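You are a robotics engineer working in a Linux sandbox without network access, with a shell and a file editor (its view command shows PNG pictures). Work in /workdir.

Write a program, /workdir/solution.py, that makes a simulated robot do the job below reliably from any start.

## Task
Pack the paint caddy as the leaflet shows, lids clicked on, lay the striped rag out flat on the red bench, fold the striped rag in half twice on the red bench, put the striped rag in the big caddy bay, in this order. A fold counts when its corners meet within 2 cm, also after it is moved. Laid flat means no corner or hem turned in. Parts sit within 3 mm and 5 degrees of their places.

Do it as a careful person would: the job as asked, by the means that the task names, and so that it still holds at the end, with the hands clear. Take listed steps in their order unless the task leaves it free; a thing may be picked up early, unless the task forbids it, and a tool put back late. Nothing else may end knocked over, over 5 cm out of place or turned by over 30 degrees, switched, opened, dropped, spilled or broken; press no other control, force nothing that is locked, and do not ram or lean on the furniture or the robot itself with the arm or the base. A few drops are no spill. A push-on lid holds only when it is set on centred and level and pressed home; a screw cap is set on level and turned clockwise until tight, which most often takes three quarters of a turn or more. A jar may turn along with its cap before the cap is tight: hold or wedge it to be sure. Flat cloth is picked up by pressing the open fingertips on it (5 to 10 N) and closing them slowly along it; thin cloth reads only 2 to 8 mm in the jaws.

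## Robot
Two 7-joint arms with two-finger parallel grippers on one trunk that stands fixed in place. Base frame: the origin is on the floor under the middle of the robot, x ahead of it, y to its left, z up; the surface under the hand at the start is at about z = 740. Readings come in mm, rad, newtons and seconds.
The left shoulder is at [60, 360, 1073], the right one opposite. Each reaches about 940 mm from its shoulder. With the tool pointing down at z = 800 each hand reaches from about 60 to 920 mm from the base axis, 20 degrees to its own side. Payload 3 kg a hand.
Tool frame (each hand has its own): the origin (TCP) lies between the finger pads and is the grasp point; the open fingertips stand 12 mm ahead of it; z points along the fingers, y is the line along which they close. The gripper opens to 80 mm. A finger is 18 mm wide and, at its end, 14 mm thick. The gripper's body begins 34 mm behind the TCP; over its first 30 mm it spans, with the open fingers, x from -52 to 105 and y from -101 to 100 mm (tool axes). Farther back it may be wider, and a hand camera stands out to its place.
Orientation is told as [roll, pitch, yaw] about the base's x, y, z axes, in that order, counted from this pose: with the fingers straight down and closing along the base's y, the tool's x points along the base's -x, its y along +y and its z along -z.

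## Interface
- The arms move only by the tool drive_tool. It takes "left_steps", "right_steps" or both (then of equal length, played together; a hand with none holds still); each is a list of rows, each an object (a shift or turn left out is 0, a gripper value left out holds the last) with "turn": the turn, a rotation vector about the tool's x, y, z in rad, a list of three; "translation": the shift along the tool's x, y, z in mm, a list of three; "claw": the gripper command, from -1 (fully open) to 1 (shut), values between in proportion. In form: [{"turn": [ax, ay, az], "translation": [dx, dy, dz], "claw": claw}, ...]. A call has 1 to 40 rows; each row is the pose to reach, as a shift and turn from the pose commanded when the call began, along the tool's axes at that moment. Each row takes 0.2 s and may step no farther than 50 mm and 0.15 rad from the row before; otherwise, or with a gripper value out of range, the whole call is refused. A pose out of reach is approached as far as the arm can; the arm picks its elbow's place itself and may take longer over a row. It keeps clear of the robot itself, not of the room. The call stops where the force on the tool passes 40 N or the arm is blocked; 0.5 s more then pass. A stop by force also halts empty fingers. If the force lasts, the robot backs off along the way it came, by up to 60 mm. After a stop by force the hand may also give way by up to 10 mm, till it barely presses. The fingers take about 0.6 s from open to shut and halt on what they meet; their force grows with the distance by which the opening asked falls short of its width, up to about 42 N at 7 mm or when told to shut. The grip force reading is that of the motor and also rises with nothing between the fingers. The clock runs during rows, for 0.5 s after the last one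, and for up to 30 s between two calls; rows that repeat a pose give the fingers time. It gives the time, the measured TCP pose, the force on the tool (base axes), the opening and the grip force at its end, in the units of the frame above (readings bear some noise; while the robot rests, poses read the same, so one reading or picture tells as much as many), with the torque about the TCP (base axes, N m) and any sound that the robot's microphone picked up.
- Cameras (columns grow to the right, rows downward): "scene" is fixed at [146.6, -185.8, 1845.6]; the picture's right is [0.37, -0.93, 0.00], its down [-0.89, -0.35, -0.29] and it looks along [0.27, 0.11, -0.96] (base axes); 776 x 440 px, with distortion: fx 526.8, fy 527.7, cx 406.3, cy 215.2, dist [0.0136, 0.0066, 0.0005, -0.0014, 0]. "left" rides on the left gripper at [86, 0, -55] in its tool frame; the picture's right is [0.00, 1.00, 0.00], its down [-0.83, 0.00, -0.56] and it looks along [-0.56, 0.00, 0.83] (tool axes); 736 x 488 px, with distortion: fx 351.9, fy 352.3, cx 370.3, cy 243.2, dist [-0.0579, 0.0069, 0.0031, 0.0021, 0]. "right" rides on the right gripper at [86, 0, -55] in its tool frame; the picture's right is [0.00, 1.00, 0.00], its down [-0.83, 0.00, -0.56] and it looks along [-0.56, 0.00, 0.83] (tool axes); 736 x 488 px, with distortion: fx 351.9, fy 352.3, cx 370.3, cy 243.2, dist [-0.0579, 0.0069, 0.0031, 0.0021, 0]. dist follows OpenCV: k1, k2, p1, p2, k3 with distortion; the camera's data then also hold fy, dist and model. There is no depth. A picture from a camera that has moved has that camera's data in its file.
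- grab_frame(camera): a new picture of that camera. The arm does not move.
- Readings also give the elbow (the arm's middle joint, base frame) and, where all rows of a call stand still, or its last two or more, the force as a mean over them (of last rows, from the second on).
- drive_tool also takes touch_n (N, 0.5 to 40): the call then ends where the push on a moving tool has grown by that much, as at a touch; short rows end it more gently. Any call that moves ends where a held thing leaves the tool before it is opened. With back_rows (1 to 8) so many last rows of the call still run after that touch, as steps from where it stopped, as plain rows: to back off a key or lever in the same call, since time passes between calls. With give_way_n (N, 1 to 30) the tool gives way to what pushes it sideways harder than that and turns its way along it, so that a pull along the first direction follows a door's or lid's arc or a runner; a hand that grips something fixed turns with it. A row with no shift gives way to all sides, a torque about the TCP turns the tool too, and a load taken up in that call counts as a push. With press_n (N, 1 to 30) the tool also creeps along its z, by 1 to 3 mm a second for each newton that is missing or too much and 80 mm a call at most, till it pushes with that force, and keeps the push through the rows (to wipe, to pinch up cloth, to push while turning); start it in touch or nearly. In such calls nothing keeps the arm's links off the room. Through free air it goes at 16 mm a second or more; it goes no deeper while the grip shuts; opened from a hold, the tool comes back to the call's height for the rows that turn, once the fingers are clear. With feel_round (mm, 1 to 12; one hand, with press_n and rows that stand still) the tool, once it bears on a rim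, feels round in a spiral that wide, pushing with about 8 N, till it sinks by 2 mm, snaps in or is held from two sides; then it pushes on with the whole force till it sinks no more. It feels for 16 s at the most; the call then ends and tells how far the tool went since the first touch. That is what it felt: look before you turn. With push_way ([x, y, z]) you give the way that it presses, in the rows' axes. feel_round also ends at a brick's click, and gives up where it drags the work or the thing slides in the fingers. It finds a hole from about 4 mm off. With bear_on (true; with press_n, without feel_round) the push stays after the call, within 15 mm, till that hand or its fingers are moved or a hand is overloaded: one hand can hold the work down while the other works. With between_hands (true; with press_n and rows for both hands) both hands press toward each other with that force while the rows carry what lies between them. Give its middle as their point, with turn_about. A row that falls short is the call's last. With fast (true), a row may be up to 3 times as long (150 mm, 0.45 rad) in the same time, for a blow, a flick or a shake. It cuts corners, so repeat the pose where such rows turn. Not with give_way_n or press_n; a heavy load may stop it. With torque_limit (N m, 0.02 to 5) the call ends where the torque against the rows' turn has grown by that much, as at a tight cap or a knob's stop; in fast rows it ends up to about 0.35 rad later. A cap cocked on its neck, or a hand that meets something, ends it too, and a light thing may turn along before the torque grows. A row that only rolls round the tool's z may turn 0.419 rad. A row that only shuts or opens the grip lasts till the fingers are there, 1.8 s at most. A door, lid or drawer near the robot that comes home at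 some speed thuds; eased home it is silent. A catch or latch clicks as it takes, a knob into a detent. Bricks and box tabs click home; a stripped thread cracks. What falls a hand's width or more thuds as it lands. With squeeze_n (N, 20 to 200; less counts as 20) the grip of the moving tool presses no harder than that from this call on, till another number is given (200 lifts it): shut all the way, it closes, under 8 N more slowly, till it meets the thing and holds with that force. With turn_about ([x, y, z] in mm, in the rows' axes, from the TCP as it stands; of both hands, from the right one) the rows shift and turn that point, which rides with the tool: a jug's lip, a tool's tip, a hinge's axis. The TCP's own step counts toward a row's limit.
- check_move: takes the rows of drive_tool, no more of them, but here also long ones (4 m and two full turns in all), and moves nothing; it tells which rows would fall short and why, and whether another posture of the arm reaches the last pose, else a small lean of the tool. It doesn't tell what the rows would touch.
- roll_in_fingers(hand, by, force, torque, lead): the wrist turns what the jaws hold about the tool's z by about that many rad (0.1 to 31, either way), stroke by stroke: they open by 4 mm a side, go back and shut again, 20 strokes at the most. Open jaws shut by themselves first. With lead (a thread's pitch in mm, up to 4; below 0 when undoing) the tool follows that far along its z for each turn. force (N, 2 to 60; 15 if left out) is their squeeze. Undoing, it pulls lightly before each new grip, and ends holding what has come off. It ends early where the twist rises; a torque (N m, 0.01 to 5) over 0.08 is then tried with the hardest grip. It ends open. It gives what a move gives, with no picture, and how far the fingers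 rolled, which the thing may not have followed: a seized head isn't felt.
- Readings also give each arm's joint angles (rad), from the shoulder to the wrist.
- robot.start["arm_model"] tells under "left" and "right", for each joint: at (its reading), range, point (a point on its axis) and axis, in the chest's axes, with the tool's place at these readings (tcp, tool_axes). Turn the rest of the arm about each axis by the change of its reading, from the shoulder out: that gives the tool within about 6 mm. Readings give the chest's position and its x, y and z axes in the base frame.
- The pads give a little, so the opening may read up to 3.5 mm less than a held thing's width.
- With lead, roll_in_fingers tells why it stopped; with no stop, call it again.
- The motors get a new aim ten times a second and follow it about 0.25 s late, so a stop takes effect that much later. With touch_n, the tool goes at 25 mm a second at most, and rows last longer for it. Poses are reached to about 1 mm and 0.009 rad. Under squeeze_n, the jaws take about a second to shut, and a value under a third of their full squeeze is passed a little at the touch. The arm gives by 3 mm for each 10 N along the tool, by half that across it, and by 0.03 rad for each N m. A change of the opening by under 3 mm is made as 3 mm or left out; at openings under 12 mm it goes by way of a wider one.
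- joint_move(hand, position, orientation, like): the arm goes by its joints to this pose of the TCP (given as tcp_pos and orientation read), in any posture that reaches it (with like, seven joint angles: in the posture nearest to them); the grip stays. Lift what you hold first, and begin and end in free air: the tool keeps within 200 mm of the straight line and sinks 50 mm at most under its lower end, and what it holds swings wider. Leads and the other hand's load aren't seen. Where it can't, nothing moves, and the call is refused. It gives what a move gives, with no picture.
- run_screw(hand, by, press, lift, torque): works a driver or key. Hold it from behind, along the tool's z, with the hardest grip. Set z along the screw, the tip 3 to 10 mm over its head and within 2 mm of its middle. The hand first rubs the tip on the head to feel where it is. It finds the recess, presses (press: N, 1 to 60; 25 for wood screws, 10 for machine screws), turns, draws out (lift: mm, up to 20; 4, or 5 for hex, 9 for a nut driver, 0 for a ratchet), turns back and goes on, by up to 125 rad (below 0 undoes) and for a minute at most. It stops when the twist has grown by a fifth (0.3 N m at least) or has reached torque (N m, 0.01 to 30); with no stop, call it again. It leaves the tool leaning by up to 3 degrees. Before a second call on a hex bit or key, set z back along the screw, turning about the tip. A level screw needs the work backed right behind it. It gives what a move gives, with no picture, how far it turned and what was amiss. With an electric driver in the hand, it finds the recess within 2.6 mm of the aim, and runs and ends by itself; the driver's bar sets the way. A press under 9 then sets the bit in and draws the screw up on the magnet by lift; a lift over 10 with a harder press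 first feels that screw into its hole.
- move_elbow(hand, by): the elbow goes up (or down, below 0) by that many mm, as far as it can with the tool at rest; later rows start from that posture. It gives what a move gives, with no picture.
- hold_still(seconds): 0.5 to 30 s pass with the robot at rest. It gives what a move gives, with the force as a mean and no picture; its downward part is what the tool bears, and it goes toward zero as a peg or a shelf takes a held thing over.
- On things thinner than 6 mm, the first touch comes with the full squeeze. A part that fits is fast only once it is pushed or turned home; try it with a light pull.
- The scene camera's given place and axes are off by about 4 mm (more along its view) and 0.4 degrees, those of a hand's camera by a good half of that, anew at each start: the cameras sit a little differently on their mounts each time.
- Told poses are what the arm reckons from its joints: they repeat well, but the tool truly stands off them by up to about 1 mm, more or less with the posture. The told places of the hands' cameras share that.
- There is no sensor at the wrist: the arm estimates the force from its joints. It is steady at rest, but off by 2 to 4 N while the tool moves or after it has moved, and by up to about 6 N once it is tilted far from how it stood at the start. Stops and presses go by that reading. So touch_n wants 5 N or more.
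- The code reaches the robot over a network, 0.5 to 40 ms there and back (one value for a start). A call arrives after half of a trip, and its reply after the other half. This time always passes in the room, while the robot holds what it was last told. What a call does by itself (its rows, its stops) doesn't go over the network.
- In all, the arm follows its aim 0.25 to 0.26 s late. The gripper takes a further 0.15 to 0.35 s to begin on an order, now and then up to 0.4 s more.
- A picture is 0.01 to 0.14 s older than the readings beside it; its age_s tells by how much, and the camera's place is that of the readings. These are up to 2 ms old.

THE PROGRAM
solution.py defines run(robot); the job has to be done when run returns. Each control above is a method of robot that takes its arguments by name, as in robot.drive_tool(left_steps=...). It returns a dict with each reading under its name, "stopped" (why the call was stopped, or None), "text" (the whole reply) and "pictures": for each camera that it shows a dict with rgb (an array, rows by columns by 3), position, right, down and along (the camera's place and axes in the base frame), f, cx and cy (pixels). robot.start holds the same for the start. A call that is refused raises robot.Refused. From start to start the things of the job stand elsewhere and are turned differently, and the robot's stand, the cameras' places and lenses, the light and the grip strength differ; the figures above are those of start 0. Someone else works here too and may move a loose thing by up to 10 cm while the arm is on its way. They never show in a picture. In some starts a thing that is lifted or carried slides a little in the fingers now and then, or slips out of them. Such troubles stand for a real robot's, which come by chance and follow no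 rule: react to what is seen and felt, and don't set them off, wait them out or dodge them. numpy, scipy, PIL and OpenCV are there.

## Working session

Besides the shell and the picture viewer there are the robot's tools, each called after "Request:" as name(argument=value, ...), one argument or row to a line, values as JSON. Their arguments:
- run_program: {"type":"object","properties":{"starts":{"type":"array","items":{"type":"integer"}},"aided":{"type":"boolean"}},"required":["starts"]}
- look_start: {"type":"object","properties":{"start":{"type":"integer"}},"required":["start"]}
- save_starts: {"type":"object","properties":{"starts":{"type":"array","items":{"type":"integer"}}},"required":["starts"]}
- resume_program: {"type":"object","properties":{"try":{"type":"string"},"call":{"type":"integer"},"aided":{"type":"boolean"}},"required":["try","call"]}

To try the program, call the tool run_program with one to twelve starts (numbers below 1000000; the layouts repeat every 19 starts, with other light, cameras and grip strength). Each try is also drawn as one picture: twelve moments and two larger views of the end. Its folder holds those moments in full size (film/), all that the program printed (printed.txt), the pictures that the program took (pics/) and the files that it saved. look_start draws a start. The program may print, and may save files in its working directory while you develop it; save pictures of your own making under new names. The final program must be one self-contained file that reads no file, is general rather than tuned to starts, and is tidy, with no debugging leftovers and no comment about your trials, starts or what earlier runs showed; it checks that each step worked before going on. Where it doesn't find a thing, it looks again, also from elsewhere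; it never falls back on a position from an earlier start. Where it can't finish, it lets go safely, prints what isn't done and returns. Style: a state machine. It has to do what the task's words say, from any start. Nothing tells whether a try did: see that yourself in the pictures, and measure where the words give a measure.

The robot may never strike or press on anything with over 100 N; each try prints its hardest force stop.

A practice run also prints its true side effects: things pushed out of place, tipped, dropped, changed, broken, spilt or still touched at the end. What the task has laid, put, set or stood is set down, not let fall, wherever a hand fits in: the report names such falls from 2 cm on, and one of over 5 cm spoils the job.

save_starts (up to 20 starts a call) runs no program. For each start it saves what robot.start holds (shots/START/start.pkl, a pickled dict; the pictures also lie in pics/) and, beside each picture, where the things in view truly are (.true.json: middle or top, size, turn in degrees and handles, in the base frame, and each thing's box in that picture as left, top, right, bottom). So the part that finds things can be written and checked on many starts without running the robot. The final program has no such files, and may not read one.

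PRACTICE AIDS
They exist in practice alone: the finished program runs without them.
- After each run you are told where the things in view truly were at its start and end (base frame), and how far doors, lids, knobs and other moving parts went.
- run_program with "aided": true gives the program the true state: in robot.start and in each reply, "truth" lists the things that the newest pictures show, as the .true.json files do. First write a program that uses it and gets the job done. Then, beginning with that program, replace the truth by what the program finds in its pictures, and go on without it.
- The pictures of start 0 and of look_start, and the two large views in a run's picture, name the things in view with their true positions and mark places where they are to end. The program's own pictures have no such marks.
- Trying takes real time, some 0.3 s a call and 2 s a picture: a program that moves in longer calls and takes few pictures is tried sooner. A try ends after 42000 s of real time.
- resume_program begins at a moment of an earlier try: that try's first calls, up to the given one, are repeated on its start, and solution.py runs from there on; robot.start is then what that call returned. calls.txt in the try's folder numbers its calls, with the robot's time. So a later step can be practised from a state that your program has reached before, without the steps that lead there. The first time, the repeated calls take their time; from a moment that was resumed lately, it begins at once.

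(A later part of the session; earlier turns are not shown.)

```bash
cd /workdir; sed -n 340,660p parts/50_rag.py; cat parts/90_main.py
```

```text
            yaw, poses = between(right, left)[2], {}
            for hand, tip in (("left", left), ("right", right)):
                spot, square = tip + 20 * self.outline.inward(tip), yaw - SIDE[hand] * math.pi / 2
                poses.update(first_of(self.pinch_pose(hand, spot, square + spin) for spin in (0.0, -0.3, 0.3, -0.6)))
            if len(poses) == 2:
                self.spreads, inward = self.spreads + 1, -way * heading(yaw)
                self.approach(poses, 44)
                self.pinch(tilted(poses, inward, 0.02), 44, 0.4 * inward)
                return True
        return False

    def tip_grip(self, tips, depth):
        """A hand and its pose for pinching the rag this far from one of its tips, and the way that tip points."""
        for hand in HANDS:
            for tip in tips:
                outward = bearing(-self.outline.inward(tip))
                place = at(tip - depth * heading(outward), PINCH_Z)
                choices = itertools.product((0.2, LEAST_BEND), (0.0, -0.15, 0.15, -0.3, 0.3), (-1, -3, 1, 3, -2, 2))
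                for bend, lean, spin in choices:
                    poses = {hand: (place, attitude(outward + spin * math.pi / 4, lean))}
                    if wrist_bend(hand, *poses[hand]) > bend and self.can_pinch(poses):
                        return hand, poses, outward
        raise Setback("the rag is out of reach")

    def hang_rag(self):
        """Lift the rag and trail it onto the bench: what hangs lowest, and lies last, is a corner.

        A tip is taken with a narrow pinch, and with a wide one after a miss. Where layers cling together,
        so that the rag hangs short, a narrow pinch well inside takes the top one alone.
        """
        site, arms = self.site, self.arms
        self.hangs, self.spreads = self.hangs + 1, 0
        depth, opening = (85, 40) if self.short_hangs % 3 == 2 else (55, 60) if self.misses % 2 else (19, 40)
        hand, poses, outward = self.tip_grip([*self.tips, *np.roll(self.outline.tips(), -(self.hangs // 3), axis=0)], depth)
        place, axes = poses[hand]
        site.go(hand, place + 100 * UP, axes, opening=opening)
        self.misses += 1
        self.pinch(poses, opening)
        self.misses = 0
        if hand == "right":
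            self.set_aside()
            return State.READ_RAG
        facing = np.clip(wrap(bearing(axes[:, 1]) - outward + 0.8) - 0.8, -2.6, 0.9)
        frame = at(place, bearing(axes[:, 1]) - facing)
        tail = {h: (np.array([-450, 0, PINCH_Z]), attitude(-math.pi / 2 * (h == "left"))) for h in HANDS}
        lane = self.drape(frame, [1], TRAIL_PATH, (500, 200), np.radians([90, 75, 105, 60, 120]), BENCH_Z + 170,
                          lambda way: [tail])
        outline = self.see("right", placed(lane, (-370, 0)), 380)
        self.tips = outline.points[[within(lane, outline.points)[:, 0].argmin()]]
        if norm(self.tips[0] - lane[:2]) > 375:
            self.short_hangs = 0
            return State.SPAN_RAG
        self.short_hangs += 1
        arms.move(hand, at(arms.aim[hand][0], BENCH_Z + 40))
        self.let_go(JAW)
        return State.HANG_RAG

    def span_rag(self):
        """Hold the rag by two opposite corners and lay it down: the other two then point away from the hands."""
        arms, outline, tip = self.arms, self.outline, self.tips[0]
        axis = unit(arms.aim["left"][0][:2] - tip)
        stripes = outline.stripes(tip + 50 * axis, 70)
        way = math.copysign(1, wrap(bearing(stripes) - bearing(axis), math.pi))
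        inward = outline.inward(tip)
        poses = self.pinch_pose("right", tip + 20 * inward, bearing(inward) + way * 0.7)
        if not poses:
            arms.move("left", at(arms.aim["left"][0], BENCH_Z + 40))
            self.let_go(JAW)
            return State.HANG_RAG
        self.approach(poses, 40)
        self.pinch(poses, 40)
        frame = between(arms.aim["right"][0], arms.aim["left"][0])
        ends = [shifted(pair(410), np.array([-way * 110, -side * 75, side * way * 0.58]), UP * PINCH_Z) for side in (1, -1)]
        self.drape(frame, [way], SPAN_PATH, (250, 540), np.radians([0, 12, -12, 24, -24, -36]), BENCH_Z + 200,
                   lambda _: ends)
        self.let_go(60)
        return State.READ_RAG

    def spread_rag(self):
        """Held by the two corners of a long edge, the rag hangs open and can be laid out."""
        def folding(way):
            middle = np.array([way * (20 - RAG_SHORT / 2), 0, 0])
            return (along(pair(240, 0.1), middle - UP * math.pi / 2, -1, [(200, PINCH_Z, 0)])
                    + along(pair(175, 0.27), middle, -1, [(-155, HEM_Z, 0.4)]))

        frame = between(self.arms.aim["right"][0], self.arms.aim["left"][0])
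        lane = self.drape(frame, [1, -1], SPREAD_PATH, (RAG_SHORT + 10, RAG_LONG + 90),
                          np.radians([0, 6, -6, 14, 22, 30]), BENCH_Z + 220, folding, RAG_LONG - 34)
        self.let_hem_go(unit(lane[:2] - self.spot))
        self.site.retreat()
        self.smoothed = 0
        return State.READ_RAG

    def let_hem_go(self, way):
        """Open the fingers and draw them from under the hem in this direction, so that it sinks."""
        poses = {hand: self.arms.aim[hand] for hand in self.site.busy}
        self.site.busy = []
        self.arms.jaws(list(poses), [HEM_OPENING])
        self.follow([shifted(poses, np.zeros(3), at(onward * way, rise)) for onward, rise in ((30, 8), (36, 60))], speed=70)

    def smooth_rag(self):
        """Stroke outward over each corner or hem that stands up or is turned over, and press it down."""
        arms, self.smoothed = self.arms, self.smoothed + 1
        for spot, outward in self.strokes:
            choices = (self.pinch_pose(hand, spot - 10 * outward, yaw) for hand in HANDS for yaw in (0.0, -0.8, 0.8))
            for hand, (place, axes) in first_of(choices).items():
                place = place + UP * (BENCH_Z + 7.5 - lowest_of_hand(place, axes, 0))
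                start = place - at(75 * outward, 0)
                self.site.go(hand, start + 45 * UP, axes, opening=0)
                arms.travel({hand: [(start, axes), (place, axes)]}, speed=90)
                arms.move(hand, place - 7 * UP, touch_n=6)
                arms.move(hand, place + 45 * UP)
        return State.READ_RAG

    # -- folding it and putting it away

    def find_again(self, frame, guess, reach):
        """Where the hands' cameras now show the end of the rag that lay on a frame's y axis."""
        views, pattern = [self.site.look(hand) for hand in HANDS], self.outline.pattern(frame, 60)
        for reach, step, cell in ((reach, 2.0, 3.0), (5, 0.4, 1.0)):
            guess, score = match_pattern(views, pattern, BENCH_Z + 3, guess, reach,
                                         guess[2] + np.radians(step * np.arange(-4, 5)), cell)
        if score < 0.35:
            raise Setback("the rag is not where it had been seen")
        return guess

    def halving_lane(self, target, grips):
        """How far the rag is best drawn along in the first fold, for the sake of both folds; gives its trailing end."""
        middle = np.array([RAG_LONG / 4, 0, math.pi / 2])
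        stations = (along(grips, np.zeros(3), -1, [(5, BENCH_Z + 40, 0.5)])
                    + along(pair(165, 0.27), middle, -1, [(130, PINCH_Z, 0), (-150, HEM_Z, 0.4)]))
        _, lane = self.lane(placed(middle, border(RAG_SHORT / 2, RAG_LONG / 4, 9)), [], stations, target[2:],
                            placed(target, patch(0, 380, 0, 0, 39, 1)))
        return target if lane is None else lane

    def left_behind(self, source):
        """Whether a layer still lies where the loose corners of the lifted edge were."""
        spots = placed(at(self.corners[2], source[2]), [[at(xy, BENCH_Z + 2) for xy in patch(-18, -8, -70, -15, 4, 10)]])
        return (tint(self.site.look("left").colours_at(spots), 1) < 0.55 * tint(BENCH_COLOUR, 1)).mean() > 0.3

    def take_layers(self, poses, source):
        """Pinch an edge and raise it a little; where a layer slips under the fingers, try again with more tilt."""
        inward = -heading(source[2])
        for tilt in FOLD_TILTS[self.folds]:
            self.pinch(tilted(poses, inward, tilt), FOLD_OPENING, inward, check=False)
            grips, low = self.grips(subframe(source, 3 - FOLD_HOLD, 0)), dict(self.arms.aim)
            self.follow([shifted(low, np.zeros(3), at(20 * inward, 40))], speed=90)
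            if all(map(self.holds, HANDS)) and not (self.folds and self.left_behind(source)):
                return grips
            self.follow([shifted(low, np.zeros(3), 5 * UP)], speed=90)
            self.site.busy = []
        raise Setback("the rag's edge is not in both hands")

    def fold_over(self):
        """Take an end of the rag by its corners and lay it on the opposite end."""
        corners, folds = self.corners, self.folds
        source, target = between(corners[1], corners[2]), between(corners[0], corners[3])
        poses = self.fold_poses(source, norm(corners[2] - corners[1]))
        if poses is None:
            return self.begin_anew(self.outline.hems(self.held_at))
        gap, half = norm(poses["left"][0] - poses["right"][0]), norm((source - target)[:2]) / 2
        self.close_in(source, gap, 0.25, FOLD_OPENING)
        grips, path = self.take_layers(poses, source), fold_path(half, 0.0)
        lane = target if folds else self.halving_lane(target, grips)
        self.follow(along(grips, target, -1, path[:1]) + along(grips, lane, -1, path[:3]), speed=120)
        self.check_hold()
        lane = self.find_again(target, lane, 45)
        aside = folds * (norm(corners[3] - corners[0]) - norm(corners[2] - corners[1])) / 2
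        goal = subframe(lane, FOLD_OFFSETS[folds][0], FOLD_OFFSETS[folds][1] + aside)
        self.follow(along(grips, goal, -1, fold_path(half, last_roll(grips, goal))[3:]), speed=90)
        self.check_hold()
        self.let_hem_go(-heading(lane[2]))
        self.folds, self.yaw = folds + 1, lane[2] if folds else handy(lane[2] + math.pi / 2)
        room = self.site.beside_caddy(placed(lane, patch(half, half, -RAG_SHORT / 2, RAG_SHORT / 2, 1, 5))).min()
        onward = 0.0 if folds else max(102 - room, 0.0)
        self.stroke_hem(lane, grips, FOLD_INSETS[folds], onward)
        self.spot, self.smoothed = placed(lane, (half / 2 - onward, 0)), 0
        self.follow(self.closing_in(subframe(lane, 130, 0), gap, 0.25)[::-1])
        self.site.retreat()
        return State.READ_RAG

    def stroke_hem(self, lane, grips, inset, onward):
        """Stroke outward over both corners of a hem that has just been laid down, press them, and draw them on."""
        arms, height, outer = self.arms, PINCH_Z + 4.5 * self.folds, widened(grips, 2 * (inset - 16))
        self.follow(along(widened(outer, -30), lane, -1, [(70, height + 55, 0), (70, height, 0)])
                    + along(outer, lane, -1, [(12, height, 0), (12, height - 3 * self.folds, 0)]), speed=70, opening=0)
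        arms.jaws(HANDS, [0] * 3, press_n=5)
        if onward:
            self.follow([shifted(arms.aim, np.zeros(3), at(-onward * heading(lane[2]), 0))], speed=60, press_n=5)
        self.follow([shifted(arms.aim, np.zeros(3), 75 * UP)], speed=120)

    def dab(self, hand, place):
        """Press the shut fingertips on the cloth below a place, and rise again."""
        arms = self.arms
        arms.move(hand, place + 45 * UP, opening=0)
        arms.move(hand, place, speed=60)
        arms.jaws([hand], [0] * 3, press_n=5)
        arms.move(hand, place + 60 * UP, speed=90)

    def uncurl_rag(self):
        """The top corner stays curled from the fold; a slight ridge, raised beside it and pressed flat, turns it down."""
        arms, self.smoothed = self.arms, 1
        hem = between(self.corners[0], self.corners[3])
        corner, inward = subframe(at(self.corners[3], hem[2]), 0, -16), at(heading(hem[2]), 0)
        poses = self.pinch_pose("left", placed(corner, (34, 0)), hem[2] - math.pi / 2, (0.1, 0.0, 0.2, -0.1, 0.3))
        if poses:
            self.approach(poses, 36)
            self.press_on(shifted(poses, np.zeros(3), 3 * UP), 36, 6)
            place, axes = arms.aim["left"]
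            gaps = [36] * 3 + [*np.linspace(36, 22, 4), 22, 22, 22]
            arms.play({"left": [(place + inward * (36 - lag) / 2, poses["left"][1], gap)
                                for gap, lag in zip(gaps, [36, *gaps])]}, press_n=6)
            arms.move("left", arms.aim["left"][0] + 50 * UP, speed=60)
            self.dab("left", poses["left"][0] + 2 * UP)
        return State.READ_RAG

    def slide(self, hand, ground, start, goal):
        """Press the spread fingertips on the folded rag and slide it from one frame to another."""
        arms = self.arms
        place, axes = shifted(alone(hand), start, UP * (ground + 23))[hand]
        self.site.go(hand, place + 40 * UP, axes, opening=JAW)
        arms.move(hand, place, touch_n=10)
        arms.jaws([hand], [JAW] * 3, press_n=6)
        low = arms.aim[hand][0][2]
        self.follow([shifted(alone(hand), start + share * (goal - start), UP * low) for share in (0.5, 1.0)],
                    speed=60, spin=0.5, press_n=6)
        arms.move(hand, arms.aim[hand][0] + 70 * UP, speed=90)

    def turn_rag(self):
        """Slide the folded rag round till its crease faces the big bay."""
        goal = subframe(self.site.caddy, 0, STOW_PATH[0][0] + 99, -math.pi / 2)
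        self.slide("left", BENCH_Z, subframe(between(*self.corners[1:3]), -RAG_SHORT / 4 - 3, 0), goal)
        self.spot, self.yaw = goal[:2], goal[2]
        return State.READ_RAG

    def take_crease(self, frame):
        """Pinch the crease on a frame's x axis and raise it; tells how far it reaches beyond the fingers.

        A crease that lies flat slips under the outer finger, wholly or in part; it is then taken farther in.
        """
        arms, inward = self.arms, heading(frame[2] + math.pi / 2)
        for hold, opening, tilt, least in CREASE_GRIPS:
            poses = shifted(alone("right"), frame, (0, hold - opening / 2, PINCH_Z + 3))
            self.approach(poses, opening)
            self.pinch(tilted(poses, inward, tilt), opening, inward, check=False)
            low = arms.aim["right"][0]
            arms.move("right", at(low, STOW_PATH[0][1] + 4), speed=60)
            if arms.width("right") > least:
                return hold / 2
            arms.move("right", low + 3 * UP, speed=60)
            self.let_go(20, [30 * UP])
        raise Setback("the rag's crease is not in the hand")

    def stow_rag(self):
        """Draw the folded rag by its crease over the caddy's side, so that its layers never hang free."""
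        site, arms = self.site, self.arms
        frame = subframe(between(self.corners[1], self.corners[2]), 0, 0, math.pi / 2)
        if abs(wrap(frame[2] - site.caddy[2])) > 0.15 or abs(within(site.caddy, frame[:2])[0]) > 25:
            return State.TURN_RAG
        site.find_caddy_from_above()
        beyond = self.take_crease(frame)
        start = within(site.caddy, arms.aim["right"][0])[1] - beyond
        self.follow([shifted(alone("right", roll), site.caddy, (0, y + beyond, z))
                     for y, z, roll in STOW_PATH if y < start - 20], speed=70)
        self.check_hold()
        onward = at(heading(site.caddy[2] - math.pi / 2), 0)
        arms.move("right", arms.aim["right"][0] + 4 * onward - 9 * UP, touch_n=8)
        self.slides = 0
        self.let_go(20, [3 * onward + 15 * UP, 10 * onward + 50 * UP])
        self.dab("right", at(placed(site.caddy, (0, STOW_PATH[-1][0] + 2 * beyond)), CADDY_FLOOR + 21))
        return State.CHECK_BAY

    def centre_rag(self):
        """Slide the folded rag off the bay's walls."""
        caddy, corners = self.site.caddy, self.corners
        start = between(corners[1:3].mean(axis=0), corners[[0, 3]].mean(axis=0))
        self.slides += 1
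        self.slide("right", CADDY_FLOOR, subframe(start, 0, 8), subframe(caddy, BAY_MIDDLE[0], BAY_MIDDLE[1] + 8))
        return State.CHECK_BAY

    def check_bay(self):
        """The rag has to lie within the bay, folded as it was; else it is taken out to be done again."""
        site = self.site
        middle, self.yaw = self.part_in_bay(), site.caddy[2] - math.pi / 2
        if middle is None:
            raise Setback("the rag is not in the big bay")
        if self.folds == 2:
            neat = self.is_neat()
            room = (BAY_HALF - abs(within(site.caddy, self.outline.points) - BAY_MIDDLE)).min()
            if -30 < room < 4 and self.slides < 2:
                return State.CENTRE_RAG
            if neat and room > -6:
                self.done = 4
                return State.DONE
        self.done = self.folds = 0
        spot = BAY_MIDDLE + np.clip(within(site.caddy, middle) - BAY_MIDDLE, (-90, 0), (90, 40))
        poses = shifted(alone("right"), site.caddy, at(spot, CADDY_FLOOR + 22))
        self.approach(poses, 60)
        self.pinch(poses, 60)
        self.arms.move("right", self.arms.aim["right"][0] + 300 * UP, speed=120)
        self.set_aside()
        return State.READ_RAG

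    def recover(self):
        """After a setback: put the rag down if it is still held, rise clear and look for it anew."""
        site, arms = self.site, self.arms
        keep = [hand for hand in site.busy if self.holds(hand) and arms.place(hand)[2] > BENCH_Z + 70][:1]
        free, site.busy = [hand for hand in site.busy if hand not in keep], keep
        if free:
            arms.jaws(free, [HEM_OPENING])
        site.retreat()
        for hand in keep:
            try:
                site.go(OTHER[hand], *PARKING[OTHER[hand]])
                self.set_aside()
            except Setback:
                arms.move(hand, at(arms.aim[hand][0], BENCH_Z + 45), touch_n=6)
                self.let_go()
            site.retreat()
        self.spot = None
        return State.READ_RAG


# ---------------------------------------------------------------- the job

RAG_STEPS = ("laid out flat", "folded once", "folded twice", "in the big bay")
MOST_SETBACKS, MOST_STEPS = 40, 400


def run_states(robot, steps, state):
    """Go from state to state till one is reached that is not among these steps."""
    setbacks = 0
    for _ in range(MOST_STEPS):
        if state not in steps:
            return state
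        try:
            state = steps[state]()
        except (Setback, robot.Refused) as trouble:
            print(f"Setback in {state.name}: {trouble}")
            setbacks += 1
            state = State.RECOVER if setbacks < MOST_SETBACKS else State.GIVE_UP
    return State.GIVE_UP


def give_up(robot, packer, folder):
    """Put down what is held, take the hands away and tell what is left undone."""
    for step in (packer.let_go, folder.recover):
        try:
            step()
        except (Setback, robot.Refused) as trouble:
            print(f"Setback while letting go: {trouble}")
    undone = [f"the {title(name)} is not in its place" for name in PARTS if name not in packer.site.packed]
    undone += [f"the rag is not {step}" for step in RAG_STEPS[folder.done:]]
    print("Not done: " + "; ".join(undone) + ".")


def run(robot):
    site = Workplace(robot)
    packer, folder = Packer(site), Folder(site)
    packing = {State.SURVEY: packer.survey, State.CHOOSE: packer.choose, State.SEARCH: packer.search,
               State.NUDGE: packer.nudge, State.PICK: packer.pick, State.SET_DOWN: packer.set_down,
               State.SEAT_POT: packer.seat_pot, State.FIT_LID: packer.fit_lid, State.LAY_BRUSH: packer.lay_brush,
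               State.TRIM_BRUSH: packer.trim_brush, State.CHECK_CADDY: packer.check_caddy,
               State.RECOVER: packer.recover}
    folding = {State.READ_RAG: folder.read_rag, State.HANG_RAG: folder.hang_rag, State.SPAN_RAG: folder.span_rag,
               State.SPREAD_RAG: folder.spread_rag, State.SMOOTH_RAG: folder.smooth_rag,
               State.FOLD_ONCE: folder.fold_over, State.FOLD_TWICE: folder.fold_over,
               State.UNCURL_RAG: folder.uncurl_rag, State.TURN_RAG: folder.turn_rag, State.STOW_RAG: folder.stow_rag,
               State.CENTRE_RAG: folder.centre_rag, State.CHECK_BAY: folder.check_bay, State.RECOVER: folder.recover}
    state = run_states(robot, packing, State.SURVEY)
    state = run_states(robot, folding, state)
    if state is State.DONE:
        print("Done: the caddy is packed, and the rag lies folded in its big bay.")
    else:
        give_up(robot, packer, folder)
```

```bash
cd /workdir; cat parts/10_motion.py; cat dev/e6.py dev/x7.py dev/v041.py dev/build.sh
```

```text
import contextlib
import enum
import itertools
import math

import cv2
import numpy as np
from scipy import ndimage
from scipy.optimize import least_squares
from scipy.spatial.transform import Rotation

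HANDS = ("left", "right")
OTHER = {"left": "right", "right": "left"}
SIDE = {"left": 1.0, "right": -1.0}
UP = np.array([0.0, 0.0, 1.0])
FINGERS_DOWN = np.diag([-1.0, 1.0, -1.0])
TIP = 12.0
JAW = 80.0
SHOULDER = {hand: np.array([60.0, 360.0 * SIDE[hand], 1073.0]) for hand in HANDS}
WRIST_NEAR, WRIST_FAR, LEAST_BEND = 235.0, 700.0, -0.5
HAND_HULL = np.array([(x, side * y, z) for x, y, z in (
    (0, 36, TIP), (0, 56, -15), (-52, 101, -34), (0, 101, -34), (40, 101, -34), (108, 30, -34), (-85, 30, -100),
    (85, 30, -100), (-85, 85, -100), (0, 85, -100), (85, 85, -100), (-85, 85, -150), (85, 85, -150), (-85, 85, -200),
    (85, 85, -200), (-85, 85, -250), (85, 85, -250)) for side in (-1, 1)])


class Setback(Exception):
    """A step did not work as it should."""


def attitude(yaw=0.0, pitch=0.0, roll=0.0):
    """Tool axes (as columns) for an orientation in the robot's convention."""
    return Rotation.from_euler("xyz", [roll, pitch, yaw]).as_matrix() @ FINGERS_DOWN


def turned(vector):
    return Rotation.from_rotvec(vector).as_matrix()


def turn_between(a, b):
    """Rotation vector, in the axes of a, that takes the axes a to the axes b."""
    return Rotation.from_matrix(a.T @ b).as_rotvec()


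def wrap(angle, period=2 * math.pi):
    return (angle + period / 2) % period - period / 2


def heading(angle):
    return np.array([math.cos(angle), math.sin(angle)])


def bearing(vector):
    return math.atan2(vector[1], vector[0])


def norm(vector):
    return float(np.linalg.norm(vector))


def unit(vector):
    return np.asarray(vector, float) / max(norm(vector), 1e-9)


def at(xy, z):
    return np.array([xy[0], xy[1], z], float)


def wrist_from_shoulder(hand, place, axes):
    """How far the wrist lies from the shoulder along the tool and across it, with the tool at this pose."""
    arm = np.asarray(place, float) - 207 * axes[:, 2] - SHOULDER[hand]
    along = arm @ axes[:, 2]
    return along, np.sqrt(np.maximum((arm * arm).sum(axis=-1) - along ** 2, 0)) - 88


def stretch(hand, place, axes=FINGERS_DOWN):
    return np.hypot(*wrist_from_shoulder(hand, place, axes))


def wrist_bend(hand, place, axes):
    """About what the arm's sixth joint reads with the tool at this pose."""
    along, across = wrist_from_shoulder(hand, place, axes)
    span = np.maximum(np.hypot(along, across), 1)
    return np.arctan2(across, along) - np.arccos(np.minimum((47620 + span ** 2) / (785.6 * span), 1)) - 0.212


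def angles(hand, place, axes):
    """Yaw, pitch and roll of a pose, the yaw wound as the wrist can take it, and the wrist's twist."""
    roll, pitch, yaw = Rotation.from_matrix(axes @ FINGERS_DOWN).as_euler("xyz")
    outward = bearing(place - 207 * axes[:, 2] - SHOULDER[hand])
    twist = wrap(SIDE[hand] * (yaw - outward) + 0.785)
    return np.array([outward + SIDE[hand] * (twist - 0.785), pitch, roll]), twist


def in_reach(hand, place, axes, spare=0.0):
    return (WRIST_NEAR <= stretch(hand, place, axes) <= WRIST_FAR - spare
            and abs(angles(hand, place, axes)[1]) < 2.7)


def clearance(place, axes, opening, points):
    """How far the hand at this pose stays from points that stand on the bench."""
    x, y, z = ((points - place) @ axes).T
    y, half = abs(y), opening / 2
    parts = [(-10, 10, half, half + 16, TIP), (-11, 11, half, half + 28, -15),
             (-52, 40, -1e3, 101, -34), (40, 108, -1e3, 30, -34), (-85, 85, -1e3, 85, -100)]
    return min(np.max([x0 - x, x - x1, y0 - y, y - y1, 2 * (z - front)], axis=0).min()
               for x0, x1, y0, y1, front in parts)


def lowest_of_hand(place, axes, opening):
    corners = [(x, y * side, z) for side in (-1, 1) for x, y, z in (
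        (-9, opening / 2 + 14, TIP), (9, opening / 2 + 14, TIP), (-52, 101, -34), (40, 101, -34), (105, 30, -34))]
    return float((place + np.array(corners) @ axes.T)[:, 2].min())


class Arms:
    """Moves the hands through poses given in the base frame."""

    def __init__(self, robot):
        self.robot = robot
        self.reading = robot.start
        self.aim = {hand: self.pose(hand) for hand in HANDS}
        self.heard = ""
        self.stuck = set()
        self.tolerance = 6.0

    def pose(self, hand):
        roll, pitch, yaw = self.reading[hand + "_orientation"]
        return np.array(self.reading[hand + "_tcp_pos"], float), attitude(yaw, pitch, roll)

    def place(self, hand):
        return self.pose(hand)[0]

    def width(self, hand):
        return float(self.reading[hand + "_gripper_width"])

    def force(self, hand):
        return np.array(self.reading[hand + "_contact_force"], float)

    def is_cramped(self, hand):
        joints = self.reading[hand + "_joint angles"]
        return hand in self.stuck or abs(joints[2]) > 1.0 or abs(joints[4]) > 1.4 or joints[5] < 0.1

    def _steps(self, hand, poses):
        origin, axes = self.aim[hand]
        steps = []
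        for place, facing, opening in poses:
            step = {"translation": (axes.T @ (place - origin)).tolist(), "turn": turn_between(axes, facing).tolist()}
            if opening is not None:
                step["claw"] = float(np.clip(1 - 2 * opening / JAW, -1, 1))
            steps.append(step)
        return steps

    def allows(self, hand, route):
        steps = self._steps(hand, [(place, axes, None) for place, axes in route])
        return "short" not in self.robot.check_move(**{hand + "_steps": steps})["text"]

    def play(self, rows, **options):
        """Play rows of (place, axes, opening or None) for each hand; true if a wanted touch ended them."""
        for first in range(0, len(next(iter(rows.values()))), 40):
            part = {hand: poses[first:first + 40] for hand, poses in rows.items()}
            steps = {hand + "_steps": self._steps(hand, poses) for hand, poses in part.items()}
            self.reading = self.robot.drive_tool(**steps, **options)
            stopped, text = self.reading["stopped"], self.reading["text"]
            self.heard += "".join(line for line in text.splitlines() if line.startswith("heard"))
            missed = 0.0
            for hand, poses in part.items():
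                (place, facing, _), (here, axes) = poses[-1], self.pose(hand)
                off = max(norm(here - place), 125 * norm(turn_between(axes, facing)))
                self.aim[hand] = (here, axes) if stopped or off > 5 or "press_n" in options else (place, facing)
                missed = max(missed, off)
            if stopped and "touch_n" in options and "the force on the tool" in stopped:
                return True
            if stopped:
                raise Setback(f"the move was stopped ({stopped})")
            if "out of reach" in text and missed > self.tolerance:
                self.stuck |= {hand for hand in part if f"{hand} hand out of reach" in text}
                raise Setback("a hand fell short of its aim")
        return False

    def unwind(self, hand, place, axes):
        """Go to a pose in free air by the joints, ending with the elbow up."""
        (yaw, pitch, roll), twist = angles(hand, place, axes)
        like = [-SIDE[hand] * bearing(place - SHOULDER[hand]), -0.1, 0.0, 2.2, 0.0, 1.0 + pitch, twist - 0.785]
        self.reading = self.robot.joint_move(hand=hand, position=place.tolist(), like=[float(q) for q in like],
                                             orientation=[float(roll), float(pitch), float(wrap(yaw))])
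        self.aim[hand] = self.pose(hand)
        self.stuck.discard(hand)

    def route(self, hand, place, axes, height):
        """Poses that lead up to a height, across, round the shoulder if need be, and down to a pose."""
        start, facing = self.aim[hand]
        first, last = at(start, max(start[2], height)), at(place, max(place[2], height))
        before, after = angles(hand, first, facing)[0], angles(hand, last, axes)[0]
        route = [(first, facing)]
        for share in np.arange(1, 6) / 6:
            via, turn = first + share * (last - first), attitude(*(before + share * (after - before)))
            while stretch(hand, via, turn) < WRIST_NEAR + 10:
                via = via + 5 * unit(at(via - SHOULDER[hand], 0))
            route.append((via, turn))
        return route + [(last, axes), (np.asarray(place, float), axes)]

    def travel(self, routes, speed=240.0, spin=0.7, opening=None, **options):
        """Take hands along routes of (place, axes) together, easing in and out."""
        legs = {}
        for hand, route in routes.items():
            poses = [self.aim[hand]] + [(np.asarray(p, float), a) for p, a in route]
            times = [max(norm(b[0] - a[0]) / speed, norm(turn_between(a[1], b[1])) / spin, 1e-6)
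                     for a, b in zip(poses, poses[1:])]
            legs[hand] = poses, np.concatenate([[0.0], np.cumsum(times)])
        needed = max(times[-1] for _, times in legs.values()) / 0.2
        count = 1
        while True:
            index = np.arange(count)
            pace = np.minimum(1.0, (np.minimum(index, index[::-1]) + 1) * 0.4)
            if pace.sum() >= needed:
                break
            count += 1
        rows = {}
        for hand, (poses, times) in legs.items():
            rows[hand] = []
            gap = opening.get(hand) if isinstance(opening, dict) else opening
            for t in np.cumsum(pace) / pace.sum() * times[-1]:
                k = int(np.clip(np.searchsorted(times, t) - 1, 0, len(poses) - 2))
                share = (t - times[k]) / (times[k + 1] - times[k])
                (p, a), (q, b) = poses[k], poses[k + 1]
                rows[hand].append((p + share * (q - p), a @ turned(share * turn_between(a, b)), gap))
        return self.play(rows, **options)

    def move(self, hand, place, axes=None, **options):
        return self.travel({hand: [(place, self.aim[hand][1] if axes is None else axes)]}, **options)

    def jaws(self, hands, openings, **options):
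        """Step the fingers through these openings with the hands at rest."""
        return self.play({hand: [(*self.aim[hand], gap) for gap in openings] for hand in hands}, **options)

# ---- dev hooks
_TAB = np.array([[531.0, 46.0], [640.0, 79.0], [627.0, 158.0], [654.0, 35.0], [681.0, 46.0], [681.0, 96.0], [631.0, 196.0], [688.0, 162.0], [731.0, 196.0], [631.0, 46.0], [581.0, 96.0], [581.0, 46.0], [616.0, -42.0], [669.0, 177.0], [631.0, 46.0], [731.0, 196.0], [699.0, 20.0], [679.0, 84.0], [632.0, 85.0]])
_ch = Folder.check_hold
def _check_hold(self):
    for h in self.site.busy: self.site.robot.grab_frame(camera=h)
    _ch(self)
Folder.check_hold = _check_hold
def _true(f, tag, frame=None):
    t = f.site.robot.truth.get('striped rag')
    if t:
        c = np.array(t['own_corners'], float)
        if frame is not None: c = within(frame, c)
        d = c[:, None] - c
        print('TRUE', tag, c.round().astype(int).tolist(), 'xy', round(np.linalg.norm(d[..., :2], axis=2).max()), '3d', round(np.linalg.norm(d, axis=2).max()), t['lies_open'], t['top_z'])
_ne = Folder.is_neat
def _is_neat(self):
    r = _ne(self); o = self.outline
    print('QUAD', self.folds, r, side_lengths(self.corners).round().tolist(), o.gaps(self.corners).round().tolist(), round(o.area / side_lengths(self.corners).mean(axis=1).prod(), 3))
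    if r or self.folds: _true(self, self.folds)
    return r
Folder.is_neat = _is_neat
_rs = run_states
CAP = 5200
def run_states(robot, steps, state):
    def wrap_(k, f):
        def g():
            print('==', k.name, getattr(f.__self__, 'name', ''), round(_tm.time() - robot.t0))
            if _tm.time() - robot.t0 > CAP and k.name not in ('READ_RAG', 'CHECK_BAY', 'STOW_RAG', 'UNCURL_RAG', 'TURN_RAG', 'FOLD_TWICE', 'CENTRE_RAG'): raise RuntimeError('cap')
            return f()
        return g
    if State.READ_RAG in steps: variant(robot)
    else: robot.layout = int(np.linalg.norm(_TAB - robot.truth['striped rag']['centre'][:2], axis=1).argmin()) if 'striped rag' in robot.truth else 0
    return _rs(robot, {k: wrap_(k, f) for k, f in steps.items()}, state)
def variant(robot): pass

def T(site, tag, frame=None, cam='scene'):
    if cam: site.robot.grab_frame(camera=cam)
    t = site.robot.truth['striped rag']; c = np.array(t['own_corners'], float)
    if frame is not None: c = within(frame, c)
    print('RAG', tag, (c - (0, 0, 740)).round().astype(int).tolist(), t['lies_open'], t['top_z'] - 740, 'w', [site.arms.width(h) for h in HANDS], '#', site.robot.n)
    return c
_fa = Folder.find_again
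def _find_again(self, frame, guess, reach):
    l = _fa(self, frame, guess, reach); self.last = l
    print('RAG refound', ((l - guess) * (1, 1, 57.3)).round(1).tolist()); T(self.site, 'mid', l, None)
    return l
Folder.find_again = _find_again
_lh = Folder.let_hem_go
def _lgo(self, way):
    fr = getattr(self, 'last', None)
    T(self.site, 'over', fr, None)
    if fr is not None: print('RAG hands', [(within(fr, self.arms.place(h)) - (0, 0, 740)).round().tolist() for h in HANDS])
    _lh(self, way)
    T(self.site, 'gone', fr, 'left'); self.site.robot.grab_frame(camera='right')
Folder.let_hem_go = _lgo
_sh = Folder.stroke_hem
def _stroke(self, *a):
    _sh(self, *a); T(self.site, 'stroked', subframe(self.last, -a[-1], 0), 'left'); self.site.robot.grab_frame(camera='right'); self.last = None
Folder.stroke_hem = _stroke
_pt = Folder.pull_taut
def _pull(self, slack):
    fr = between(self.arms.aim['right'][0], self.arms.aim['left'][0]); T(self.site, f"lifted {norm(self.arms.aim['right'][0] - self.arms.aim['left'][0]) / 2:.0f}", fr, 'left')
    r = _pt(self, slack); T(self.site, f'taut {r:.0f}', fr, 'left'); self.site.robot.grab_frame(camera='right')
    return r
Folder.pull_taut = _pull
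def go_on(f, state, n):
    steps = dict(FOLD_ONCE=f.fold_over, FOLD_TWICE=f.fold_over)
    for _ in range(n):
        print('==', state.name, round(_tm.time() - f.site.robot.t0), '#', f.site.robot.n)
        if state in (State.DONE, State.HANG_RAG): break
        state = (steps.get(state.name) or getattr(f, state.name.lower()))()
_lb = Folder.left_behind
def _left(self, source):
    r = _lb(self, source); T(self.site, f'behind {r}', source, 'right')
    return r
Folder.left_behind = _left
_pi = Folder.pinch
def _pinch(self, poses, opening, anchor=(0, 0), check=True):
    _pi(self, poses, opening, anchor, check)
    if not check:
        for h in HANDS: self.site.robot.grab_frame(camera=h)
Folder.pinch = _pinch

CAP = 5000
_ne3 = Folder.is_neat
def closeups(f, tag, hand, c, z, stands):
    for yaw, pitch, roll, d in stands:
        axes = attitude(yaw, pitch, roll)
        f.site.look_at(hand, at(c, z), d, axes)
        print('CLOSE', tag, f.site.robot.n)
def _neat3(self):
    r = _ne3(self); t = self.site.robot.truth['striped rag']
    c = np.array(t['own_corners'], float); tag = getattr(self, 'tag', None); self.tag = None
    if self.folds == 2:
        r = np.ptp(c, axis=0).max() < 45
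        if tag == 'u' and r:
            closeups(self, 'f2', 'left', c[:, :2].mean(axis=0), 745, [(-0.8, 0.9, 0, 170), (-0.8, 0.4, 0, 150), (-0.8, 0.0, 0, 150)])
            self.site.retreat()
    return r
Folder.is_neat = _neat3
_fp = fold_path
HIGH = [0]
def fold_path(half, roll):
    p = _fp(half, roll)
    if half < 180: p[1] = (p[1][0], p[1][1] + HIGH[0], p[1][2])
    return p
_fo = Folder.fold_over
def _fold(self):
    if self.folds:
        self.cycle = getattr(self, 'cycle', self.site.robot.layout) + 1
        HIGH[0] = 16 * (self.cycle % 2); print('RAG variant high', HIGH[0])
    return _fo(self)
Folder.fold_over = _fold
_un = Folder.uncurl_rag
def _uncurl(self):
    fr = between(self.corners[0], self.corners[3])
    T(self.site, 'curled', fr, None); r = _un(self); T(self.site, 'uncurled', fr, 'left'); self.tag = 'u'
    return r
Folder.uncurl_rag = _uncurl
def bayframe(site): return subframe(site.caddy, 0, 0, -math.pi / 2)
_dab = Folder.dab
def _dab2(self, hand, place):
    if hand == 'right': T(self.site, 'laid', bayframe(self.site), 'right')
    _dab(self, hand, place)
Folder.dab = _dab2
_tc = Folder.take_crease
def _take(self, frame):
    r = _tc(self, frame); T(self.site, f'taken {r}', bayframe(self.site), 'right')
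    return r
Folder.take_crease = _take
_st = Folder.stow_rag
def _stow(self):
    site = self.site
    T(site, 'staged', bayframe(site), None)
    r = _st(self)
    if r is State.CHECK_BAY: T(site, 'bay', bayframe(site), 'right')
    return r
Folder.stow_rag = _stow
_cb = Folder.check_bay
def _bay(self):
    r = _cb(self)
    if r is State.DONE:
        site = self.site
        T(site, 'final', bayframe(site), None)
        c = np.array(site.robot.truth['striped rag']['own_corners'], float)[:, :2].mean(axis=0)
        closeups(self, 'bay', 'right', c, 750, [(0.0, 0.6, 0, 190), (0.0, 0.3, 0.3, 190), (0.0, 0.9, -0.2, 190)])
        if _tm.time() - site.robot.t0 < CAP - 1100:
            print('RAG again'); self.folds = 0
            return _cb(self)
    return r
Folder.check_bay = _bay
#!/bin/bash
cd /workdir; cat parts/*.py dev/spy.py "$@" dev/tail.py > solution.py; python3 -c "import ast;ast.parse(open('/workdir/solution.py').read())" && wc -l solution.py
```

```bash
cd /workdir; cat parts/30_cell.py
```

```text
# ---------------------------------------------------------------- the workplace

class State(enum.Enum):
    SURVEY = enum.auto()
    CHOOSE = enum.auto()
    SEARCH = enum.auto()
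    NUDGE = enum.auto()
    PICK = enum.auto()
    SET_DOWN = enum.auto()
    SEAT_POT = enum.auto()
    FIT_LID = enum.auto()
    LAY_BRUSH = enum.auto()
    TRIM_BRUSH = enum.auto()
    CHECK_CADDY = enum.auto()
    READ_RAG = enum.auto()
    HANG_RAG = enum.auto()
    SPAN_RAG = enum.auto()
    SPREAD_RAG = enum.auto()
    SMOOTH_RAG = enum.auto()
    FOLD_ONCE = enum.auto()
    FOLD_TWICE = enum.auto()
    UNCURL_RAG = enum.auto()
    TURN_RAG = enum.auto()
    STOW_RAG = enum.auto()
    CENTRE_RAG = enum.auto()
    CHECK_BAY = enum.auto()
    RECOVER = enum.auto()
    GIVE_UP = enum.auto()
    DONE = enum.auto()


BENCH_HALF = np.array([350.0, 625.0])
BARE = (BENCH, RED)
NOT_BARE = votes(set(range(HIDDEN)) - set(BARE))
BENCH_PATTERN = [(border(*(BENCH_HALF + gap), 30), votes(BARE) if gap < 0 else NOT_BARE, 1.0) for gap in (-14, -4, 4, 14)]
# The leaflet's frame: the origin is the middle of its lower edge, and it leans back along x.
PAPER = votes((WHITE, WOOD))
LEAFLET_PATTERN = [(patch(4, 16, -204, 204, 2, 24), PAPER, 3.0), (patch(60, 180, -200, 200, 3, 10), PAPER, 2.0),
                   (patch(-14, -5, -204, 204, 2, 24), votes(BARE), 3.0),
                   (patch(4, 60, -218, 218, 5, 2), votes(BARE), 1.5)]
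LEAFLET_SLOPE, LEAFLET_TOP = 1.9, BENCH_Z + 265
LEAFLET_POINTS = np.array([(x, y, min(BENCH_Z + 10 + LEAFLET_SLOPE * x, LEAFLET_TOP))
                           for x, y in patch(0, 195, -210, 210, 14, 22)])
CADDY_POINTS = np.array([at(xy, CADDY_TOP) for xy in np.vstack(
    [border(139, 164, 36), patch(-139, 139, -112, -26, 28, 7)])])
OVERVIEWS = [{"left": ((572, 150, 1180), (0, 0.75, 0)), "right": ((586, -380, 1184), (0, 0.8, 0))},
             {"left": ((570, 360, 1180), (0, 0.4, 0)), "right": ((510, -220, 1180), (0, 0.4, 0))},
             {"left": ((668, 450, 1126), (-0.3, 0.55, 0)), "right": ((460, -80, 1150), (0.3, 0.6, 0))}]
PARKING = {"left": (np.array([400.0, 680.0, 1000.0]), attitude(0.5)),
           "right": (np.array([560.0, -400.0, 1070.0]), attitude(0.0, 0.35, 0.45))}


class Workplace:
    """The robot, and what it has found out about the bench and the things on it."""

    def __init__(self, robot):
        self.robot = robot
        self.arms = Arms(robot)
        self.mounts, self.gains, self.doubts = {}, {}, 0
        self.bench = self.caddy = self.leaflet = None
        self.things = {}
        self.packed = set()
        self.busy = []
        self.grid = Grid((620, 0), 760, 4.0)
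        self.bare = np.zeros(self.grid.xy.shape[:2], bool)
        self.clutter = np.zeros((0, 3))

    def look(self, hand):
        picture = self.robot.grab_frame(camera=hand)["pictures"][hand]
        if hand not in self.gains:
            self.gains[hand] = white_balance(picture["rgb"])
        return View(picture, self.arms.width(hand), self.mounts.get(hand, np.zeros(6)), self.gains[hand])

    def look_at(self, hand, target, distance, axes):
        """Point the hand's camera at a place from this distance and take a picture."""
        place = target - axes @ (CAMERA_PLACE + distance * CAMERA_AXES[2])
        outward = unit(at(place - SHOULDER[hand], 0))
        for _ in range(60):
            span = stretch(hand, place, axes)
            if WRIST_NEAR + 15 < span < WRIST_FAR - 10 and clearance(place, axes, JAW, self.obstacles()) > 25:
                break
            place = place + (8 * outward if span <= WRIST_NEAR + 15 else 3 * UP - 8 * outward)
        self.go(hand, place, axes, opening=JAW)
        return self.look(hand)

    def overview(self, number):
        """A picture from each hand, high above the bench; each number gives other points of view."""
        rounds, index = divmod(number, len(OVERVIEWS))
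        aside = 25.0 * min(rounds, 1) * heading(math.pi + 1.2 * math.sin(2.4 * rounds))
        self.arms.travel({hand: self.way(hand, place + at(aside, 0), attitude(*turn))
                          for hand, (place, turn) in OVERVIEWS[index].items()}, opening=JAW)
        return [self.look(hand) for hand in HANDS]

    def goal(self, name):
        """A pot, a lid or the brush where the leaflet shows it."""
        kind, paint = name
        spot, z = {"pot": (HOLES.get(paint), CADDY_FLOOR + 31), "lid": (HOLES.get(paint), CADDY_FLOOR + 60),
                   "brush": (SLOT_MIDDLE, SLOT_FLOOR + BRUSH_THICK / 2)}[kind]
        return Thing(kind, paint, at(placed(self.caddy, spot), z), turned(UP * self.caddy[2]))

    def ground(self, xy):
        """Height of what a thing at this place stands on."""
        local = within(self.caddy, xy[:2])
        if (abs(local) > CADDY_HALF).any():
            return BENCH_Z
        return CADDY_FLOOR if (abs(local - BAY_MIDDLE) < BAY_HALF).all() else CADDY_TOP

    def on_bench(self, points, margin):
        return (abs(within(self.bench, points)[..., :2]) < BENCH_HALF - margin).all(axis=-1)

    def beside_caddy(self, points):
        """Distance of points from the caddy's sides."""
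        return np.linalg.norm(np.maximum(abs(within(self.caddy, points)[..., :2]) - CADDY_HALF, 0), axis=-1)

    def beside_leaflet(self, points):
        local = within(self.leaflet, points)[..., :2] - (100, 0)
        return np.linalg.norm(np.maximum(abs(local) - (100, 210), 0), axis=-1)

    def room(self, points):
        """Distance of points from the bench's edges, the caddy and the leaflet."""
        inside = (BENCH_HALF - abs(within(self.bench, points)[..., :2])).min(axis=-1)
        return np.min([inside, self.beside_caddy(points), self.beside_leaflet(points)], axis=0)

    def above_furniture(self, points):
        """How well points in space keep clear of the caddy and the leaflet."""
        height = points[..., 2]
        before = (height - BENCH_Z - 10) / LEAFLET_SLOPE - within(self.leaflet, points)[..., 0]
        leaflet = np.max([self.beside_leaflet(points), before, height - LEAFLET_TOP], axis=0) - 11
        return np.minimum(leaflet, np.maximum(self.beside_caddy(points), 2 * (height - CADDY_TOP)))

    def obstacles(self, without=None):
        parts = [self.clutter, np.array([[0.0, 0.0, 0.0]])]
        parts += [thing.outline() for name, thing in self.things.items() if name != without]
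        parts += [self.goal(name).outline() for name in self.packed if name != without]
        parts += [placed(pose, points) for pose, points in ((self.caddy, CADDY_POINTS), (self.leaflet, LEAFLET_POINTS))
                  if pose is not None]
        return np.vstack(parts)

    def lifted(self, place, axes, opening):
        """The lowest place above this one at which the hand is clear of everything."""
        points = self.obstacles()
        while clearance(place, axes, opening, points) < 6:
            place = place + 2 * UP
        return place

    def way(self, hand, place, axes, load=None):
        """The lowest route on which the hand and its load pass over everything."""
        points = self.obstacles(load.name if load else None)
        start = self.arms.aim[hand][0]
        floor = BENCH_Z + 60 if norm((place - start)[:2]) > 15 else BENCH_Z
        for height in np.arange(max(min(start[2], place[2]), floor), BENCH_Z + 330, 10).tolist() + [BENCH_Z + 330]:
            route = self.arms.route(hand, place, axes, height)
            poses = [(p + share * (q - p), a @ turned(share * turn_between(a, b)))
                     for (p, a), (q, b) in zip(route, route[1:-1]) for share in (0.0, 0.25, 0.5, 0.75, 1.0)]
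            if all(self._passes(*pose, points, load) for pose in poses):
                break
        return route

    @staticmethod
    def _passes(place, axes, points, load):
        points = points[(abs(points - place)[:, :2] < 230).all(axis=1) & (points[:, 2] > place[2] - 130)]
        if load is not None:
            shape = load.carried(place, axes).outline()
            low, high = shape.min(axis=0) - (20, 20, 16), shape.max(axis=0) + (20, 20, 1e3)
            if low[2] < BENCH_Z + 10 or ((points > low) & (points < high)).all(axis=1).any():
                return False
        return not len(points) or min(clearance(place, axes, gap, points) for gap in (0, JAW)) > 24

    def go(self, hand, place, axes, load=None, opening=None):
        """Take a hand to a pose while the other one, unless it holds the rag, gets out of its way."""
        routes = {hand: self.way(hand, place, axes, load)}
        other = OTHER[hand]
        aside, facing = PARKING[other]
        aside = aside + (0, SIDE[other] * max(420 - SIDE[other] * (aside - place)[1], 0), 0)
        if other not in self.busy and norm(self.arms.aim[other][0] - aside) > 20:
            routes[other] = self.way(other, aside, facing)
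        self.arms.travel(routes, opening={hand: opening})

    def find_furniture(self, views):
        """Find the bench, the caddy and the leaflet, and blank out the last two; true if all are known."""
        if self.bench is None:
            bench, score = match_pattern(views, BENCH_PATTERN, BENCH_Z, (650, 0), 300,
                                         np.radians(np.arange(-16, 16.1, 1)), 4.0)
            if score < 0.2:
                return False
            self.bench = bench
        caddy, score = max((find_pattern([view], CADDY_PATTERN, CADDY_TOP, self.bench, 520) for view in views[1::2]),
                           key=lambda found: found[1])
        if score < 0.45:
            return False
        self.caddy = caddy
        for view in views:
            self.hide_caddy(view)
        if self.leaflet is None:
            leaflet, score = match_pattern(views, LEAFLET_PATTERN, BENCH_Z, self.bench, 520,
                                           self.bench[2] + np.radians(np.arange(-40, 40.1, 2)), 4.0)
            if score < 0.3 or not self.on_bench(placed(leaflet, (100, 0)), 60):
                return False
            self.leaflet = leaflet
        for view in views:
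            self.hide_leaflet(view)
        return True

    def hide_caddy(self, view):
        view.hide(placed(self.caddy, [at(xy, z) for xy in border(*CADDY_HALF, 6) for z in (BENCH_Z, CADDY_TOP)]))

    def hide_leaflet(self, view):
        view.hide(placed(self.leaflet, np.vstack([LEAFLET_POINTS, np.minimum(LEAFLET_POINTS, BENCH_Z)])))

    def find_caddy_from_above(self):
        """Look down into the big bay and note where the caddy is; gives the picture."""
        for distance in (330, 430):
            view = self.look_at("right", at(placed(self.caddy, BAY_MIDDLE + (50, 0)), CADDY_FLOOR), distance,
                                attitude(self.caddy[2], 0.5))
            pose, score = find_pattern([view], CADDY_PATTERN, CADDY_TOP, self.caddy, 130)
            if score > 0.3:
                self.caddy = fit_edges(view, pose, CADDY_EDGES)[0]
                return view
        raise Setback("the caddy is not to be seen")

    def calibrate_camera(self, hand):
        """Find how the hand's camera sits on its mount by looking at the caddy from several sides."""
        target = at(placed(self.caddy, (-20, -50 if hand == "right" else 20)), CADDY_TOP)
        outward = bearing(target - SHOULDER[hand])
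        stands = {"right": ((0.8, 0.35, 330), (0.0, 0.0, 240), (-0.8, 0.35, 300)),
                  "left": ((0.6, 0.0, 400), (0.0, -0.2, 330), (-0.6, 0.0, 400))}[hand]
        views = [self.look_at(hand, target, distance + 25 * self.doubts, attitude(outward + yaw, pitch))
                 for yaw, pitch, distance in stands]
        mount, caddy, agreement = max((calibrate(views, self.caddy, depth) for depth in range(-12, 13, 6)),
                                      key=lambda fit: fit[2])
        if agreement < (0.76 if hand == "right" else 0.58) - 0.08 * self.doubts or norm(mount[:3]) > 22:
            self.doubts += 1
            raise Setback(f"the {hand} camera's pictures of the caddy disagree")
        self.mounts[hand] = mount
        if hand == "right":
            self.caddy = caddy

    def confirm_caddy(self, view, load=None):
        """Refine the caddy's pose in a close picture; false if it is not where it was."""
        blockers = [self.goal(name) for name in self.packed] + ([load] if load else [])
        pose, support, agreement = fit_edges(view, self.caddy, CADDY_EDGES, [b for b in blockers if b.kind in SIZES])
        needed = (0, 21) if load and load.kind == "brush" else (8, 30)
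        if (support < needed).any() or agreement < 0.55 or norm((pose - self.caddy)[:2]) > 6:
            return False
        if support[0] > 15:
            self.caddy = pose
        return True

    def map_bench(self, views):
        """Note where the bench is bare, and take whatever else lies on it for a heap of cloth."""
        cells = self.grid.level(BENCH_Z)
        seen = np.array([view.classes_at(cells) for view in views])
        usable = self.on_bench(cells, 8) & (self.beside_caddy(cells) > 6) & (self.beside_leaflet(cells) > 6)
        self.bare = np.isin(seen, BARE).any(axis=0)
        for thing in self.things.values():
            index = np.round((thing.outline()[:, 1::-1] - self.grid.origin[::-1]) / self.grid.cell).astype(np.int32)
            under = cv2.fillConvexPoly(np.zeros(self.bare.shape, np.uint8), cv2.convexHull(index), 1)
            self.bare |= ndimage.binary_dilation(under, iterations=2)
        heap = ndimage.binary_opening(usable & ~self.bare & (seen != HIDDEN).any(axis=0), iterations=4)
        blobs, count = ndimage.label(heap)
        pale = ndimage.sum_labels((seen == WHITE).any(axis=0), blobs, np.arange(count + 1)) * self.grid.cell ** 2
        heap &= pale[blobs] > 4000
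        depth = ndimage.distance_transform_edt(heap) * self.grid.cell
        self.clutter = np.dstack([self.grid.xy, BENCH_Z + np.minimum(8 + 1.6 * depth, 65)])[::2, ::2][heap[::2, ::2]]
        self.bare = usable & ~heap & (seen != HIDDEN).any(axis=0)

    def retreat(self):
        """Lift the free hands clear, and bring an arm that is stuck or cramped back to an easy posture."""
        arms = self.arms
        for hand in sorted(set(HANDS) - set(self.busy), key=lambda h: -arms.place(h)[2]):
            for outward in (0, 40):
                place = arms.aim[hand][0]
                apart = at(place - arms.aim[OTHER[hand]][0], 0)
                clear = at(place + unit(apart) * np.clip(290 - norm(apart), 0, 50), max(place[2], BENCH_Z + 170))
                with contextlib.suppress(Setback):
                    if norm(clear - place) > 1:
                        arms.move(hand, clear + outward * unit(at(place - SHOULDER[hand], 0)))
                    break
        for hand in HANDS:
            if hand not in self.busy and arms.is_cramped(hand) and arms.place(hand)[2] > BENCH_Z + 75:
                arms.unwind(hand, *PARKING[hand])
```

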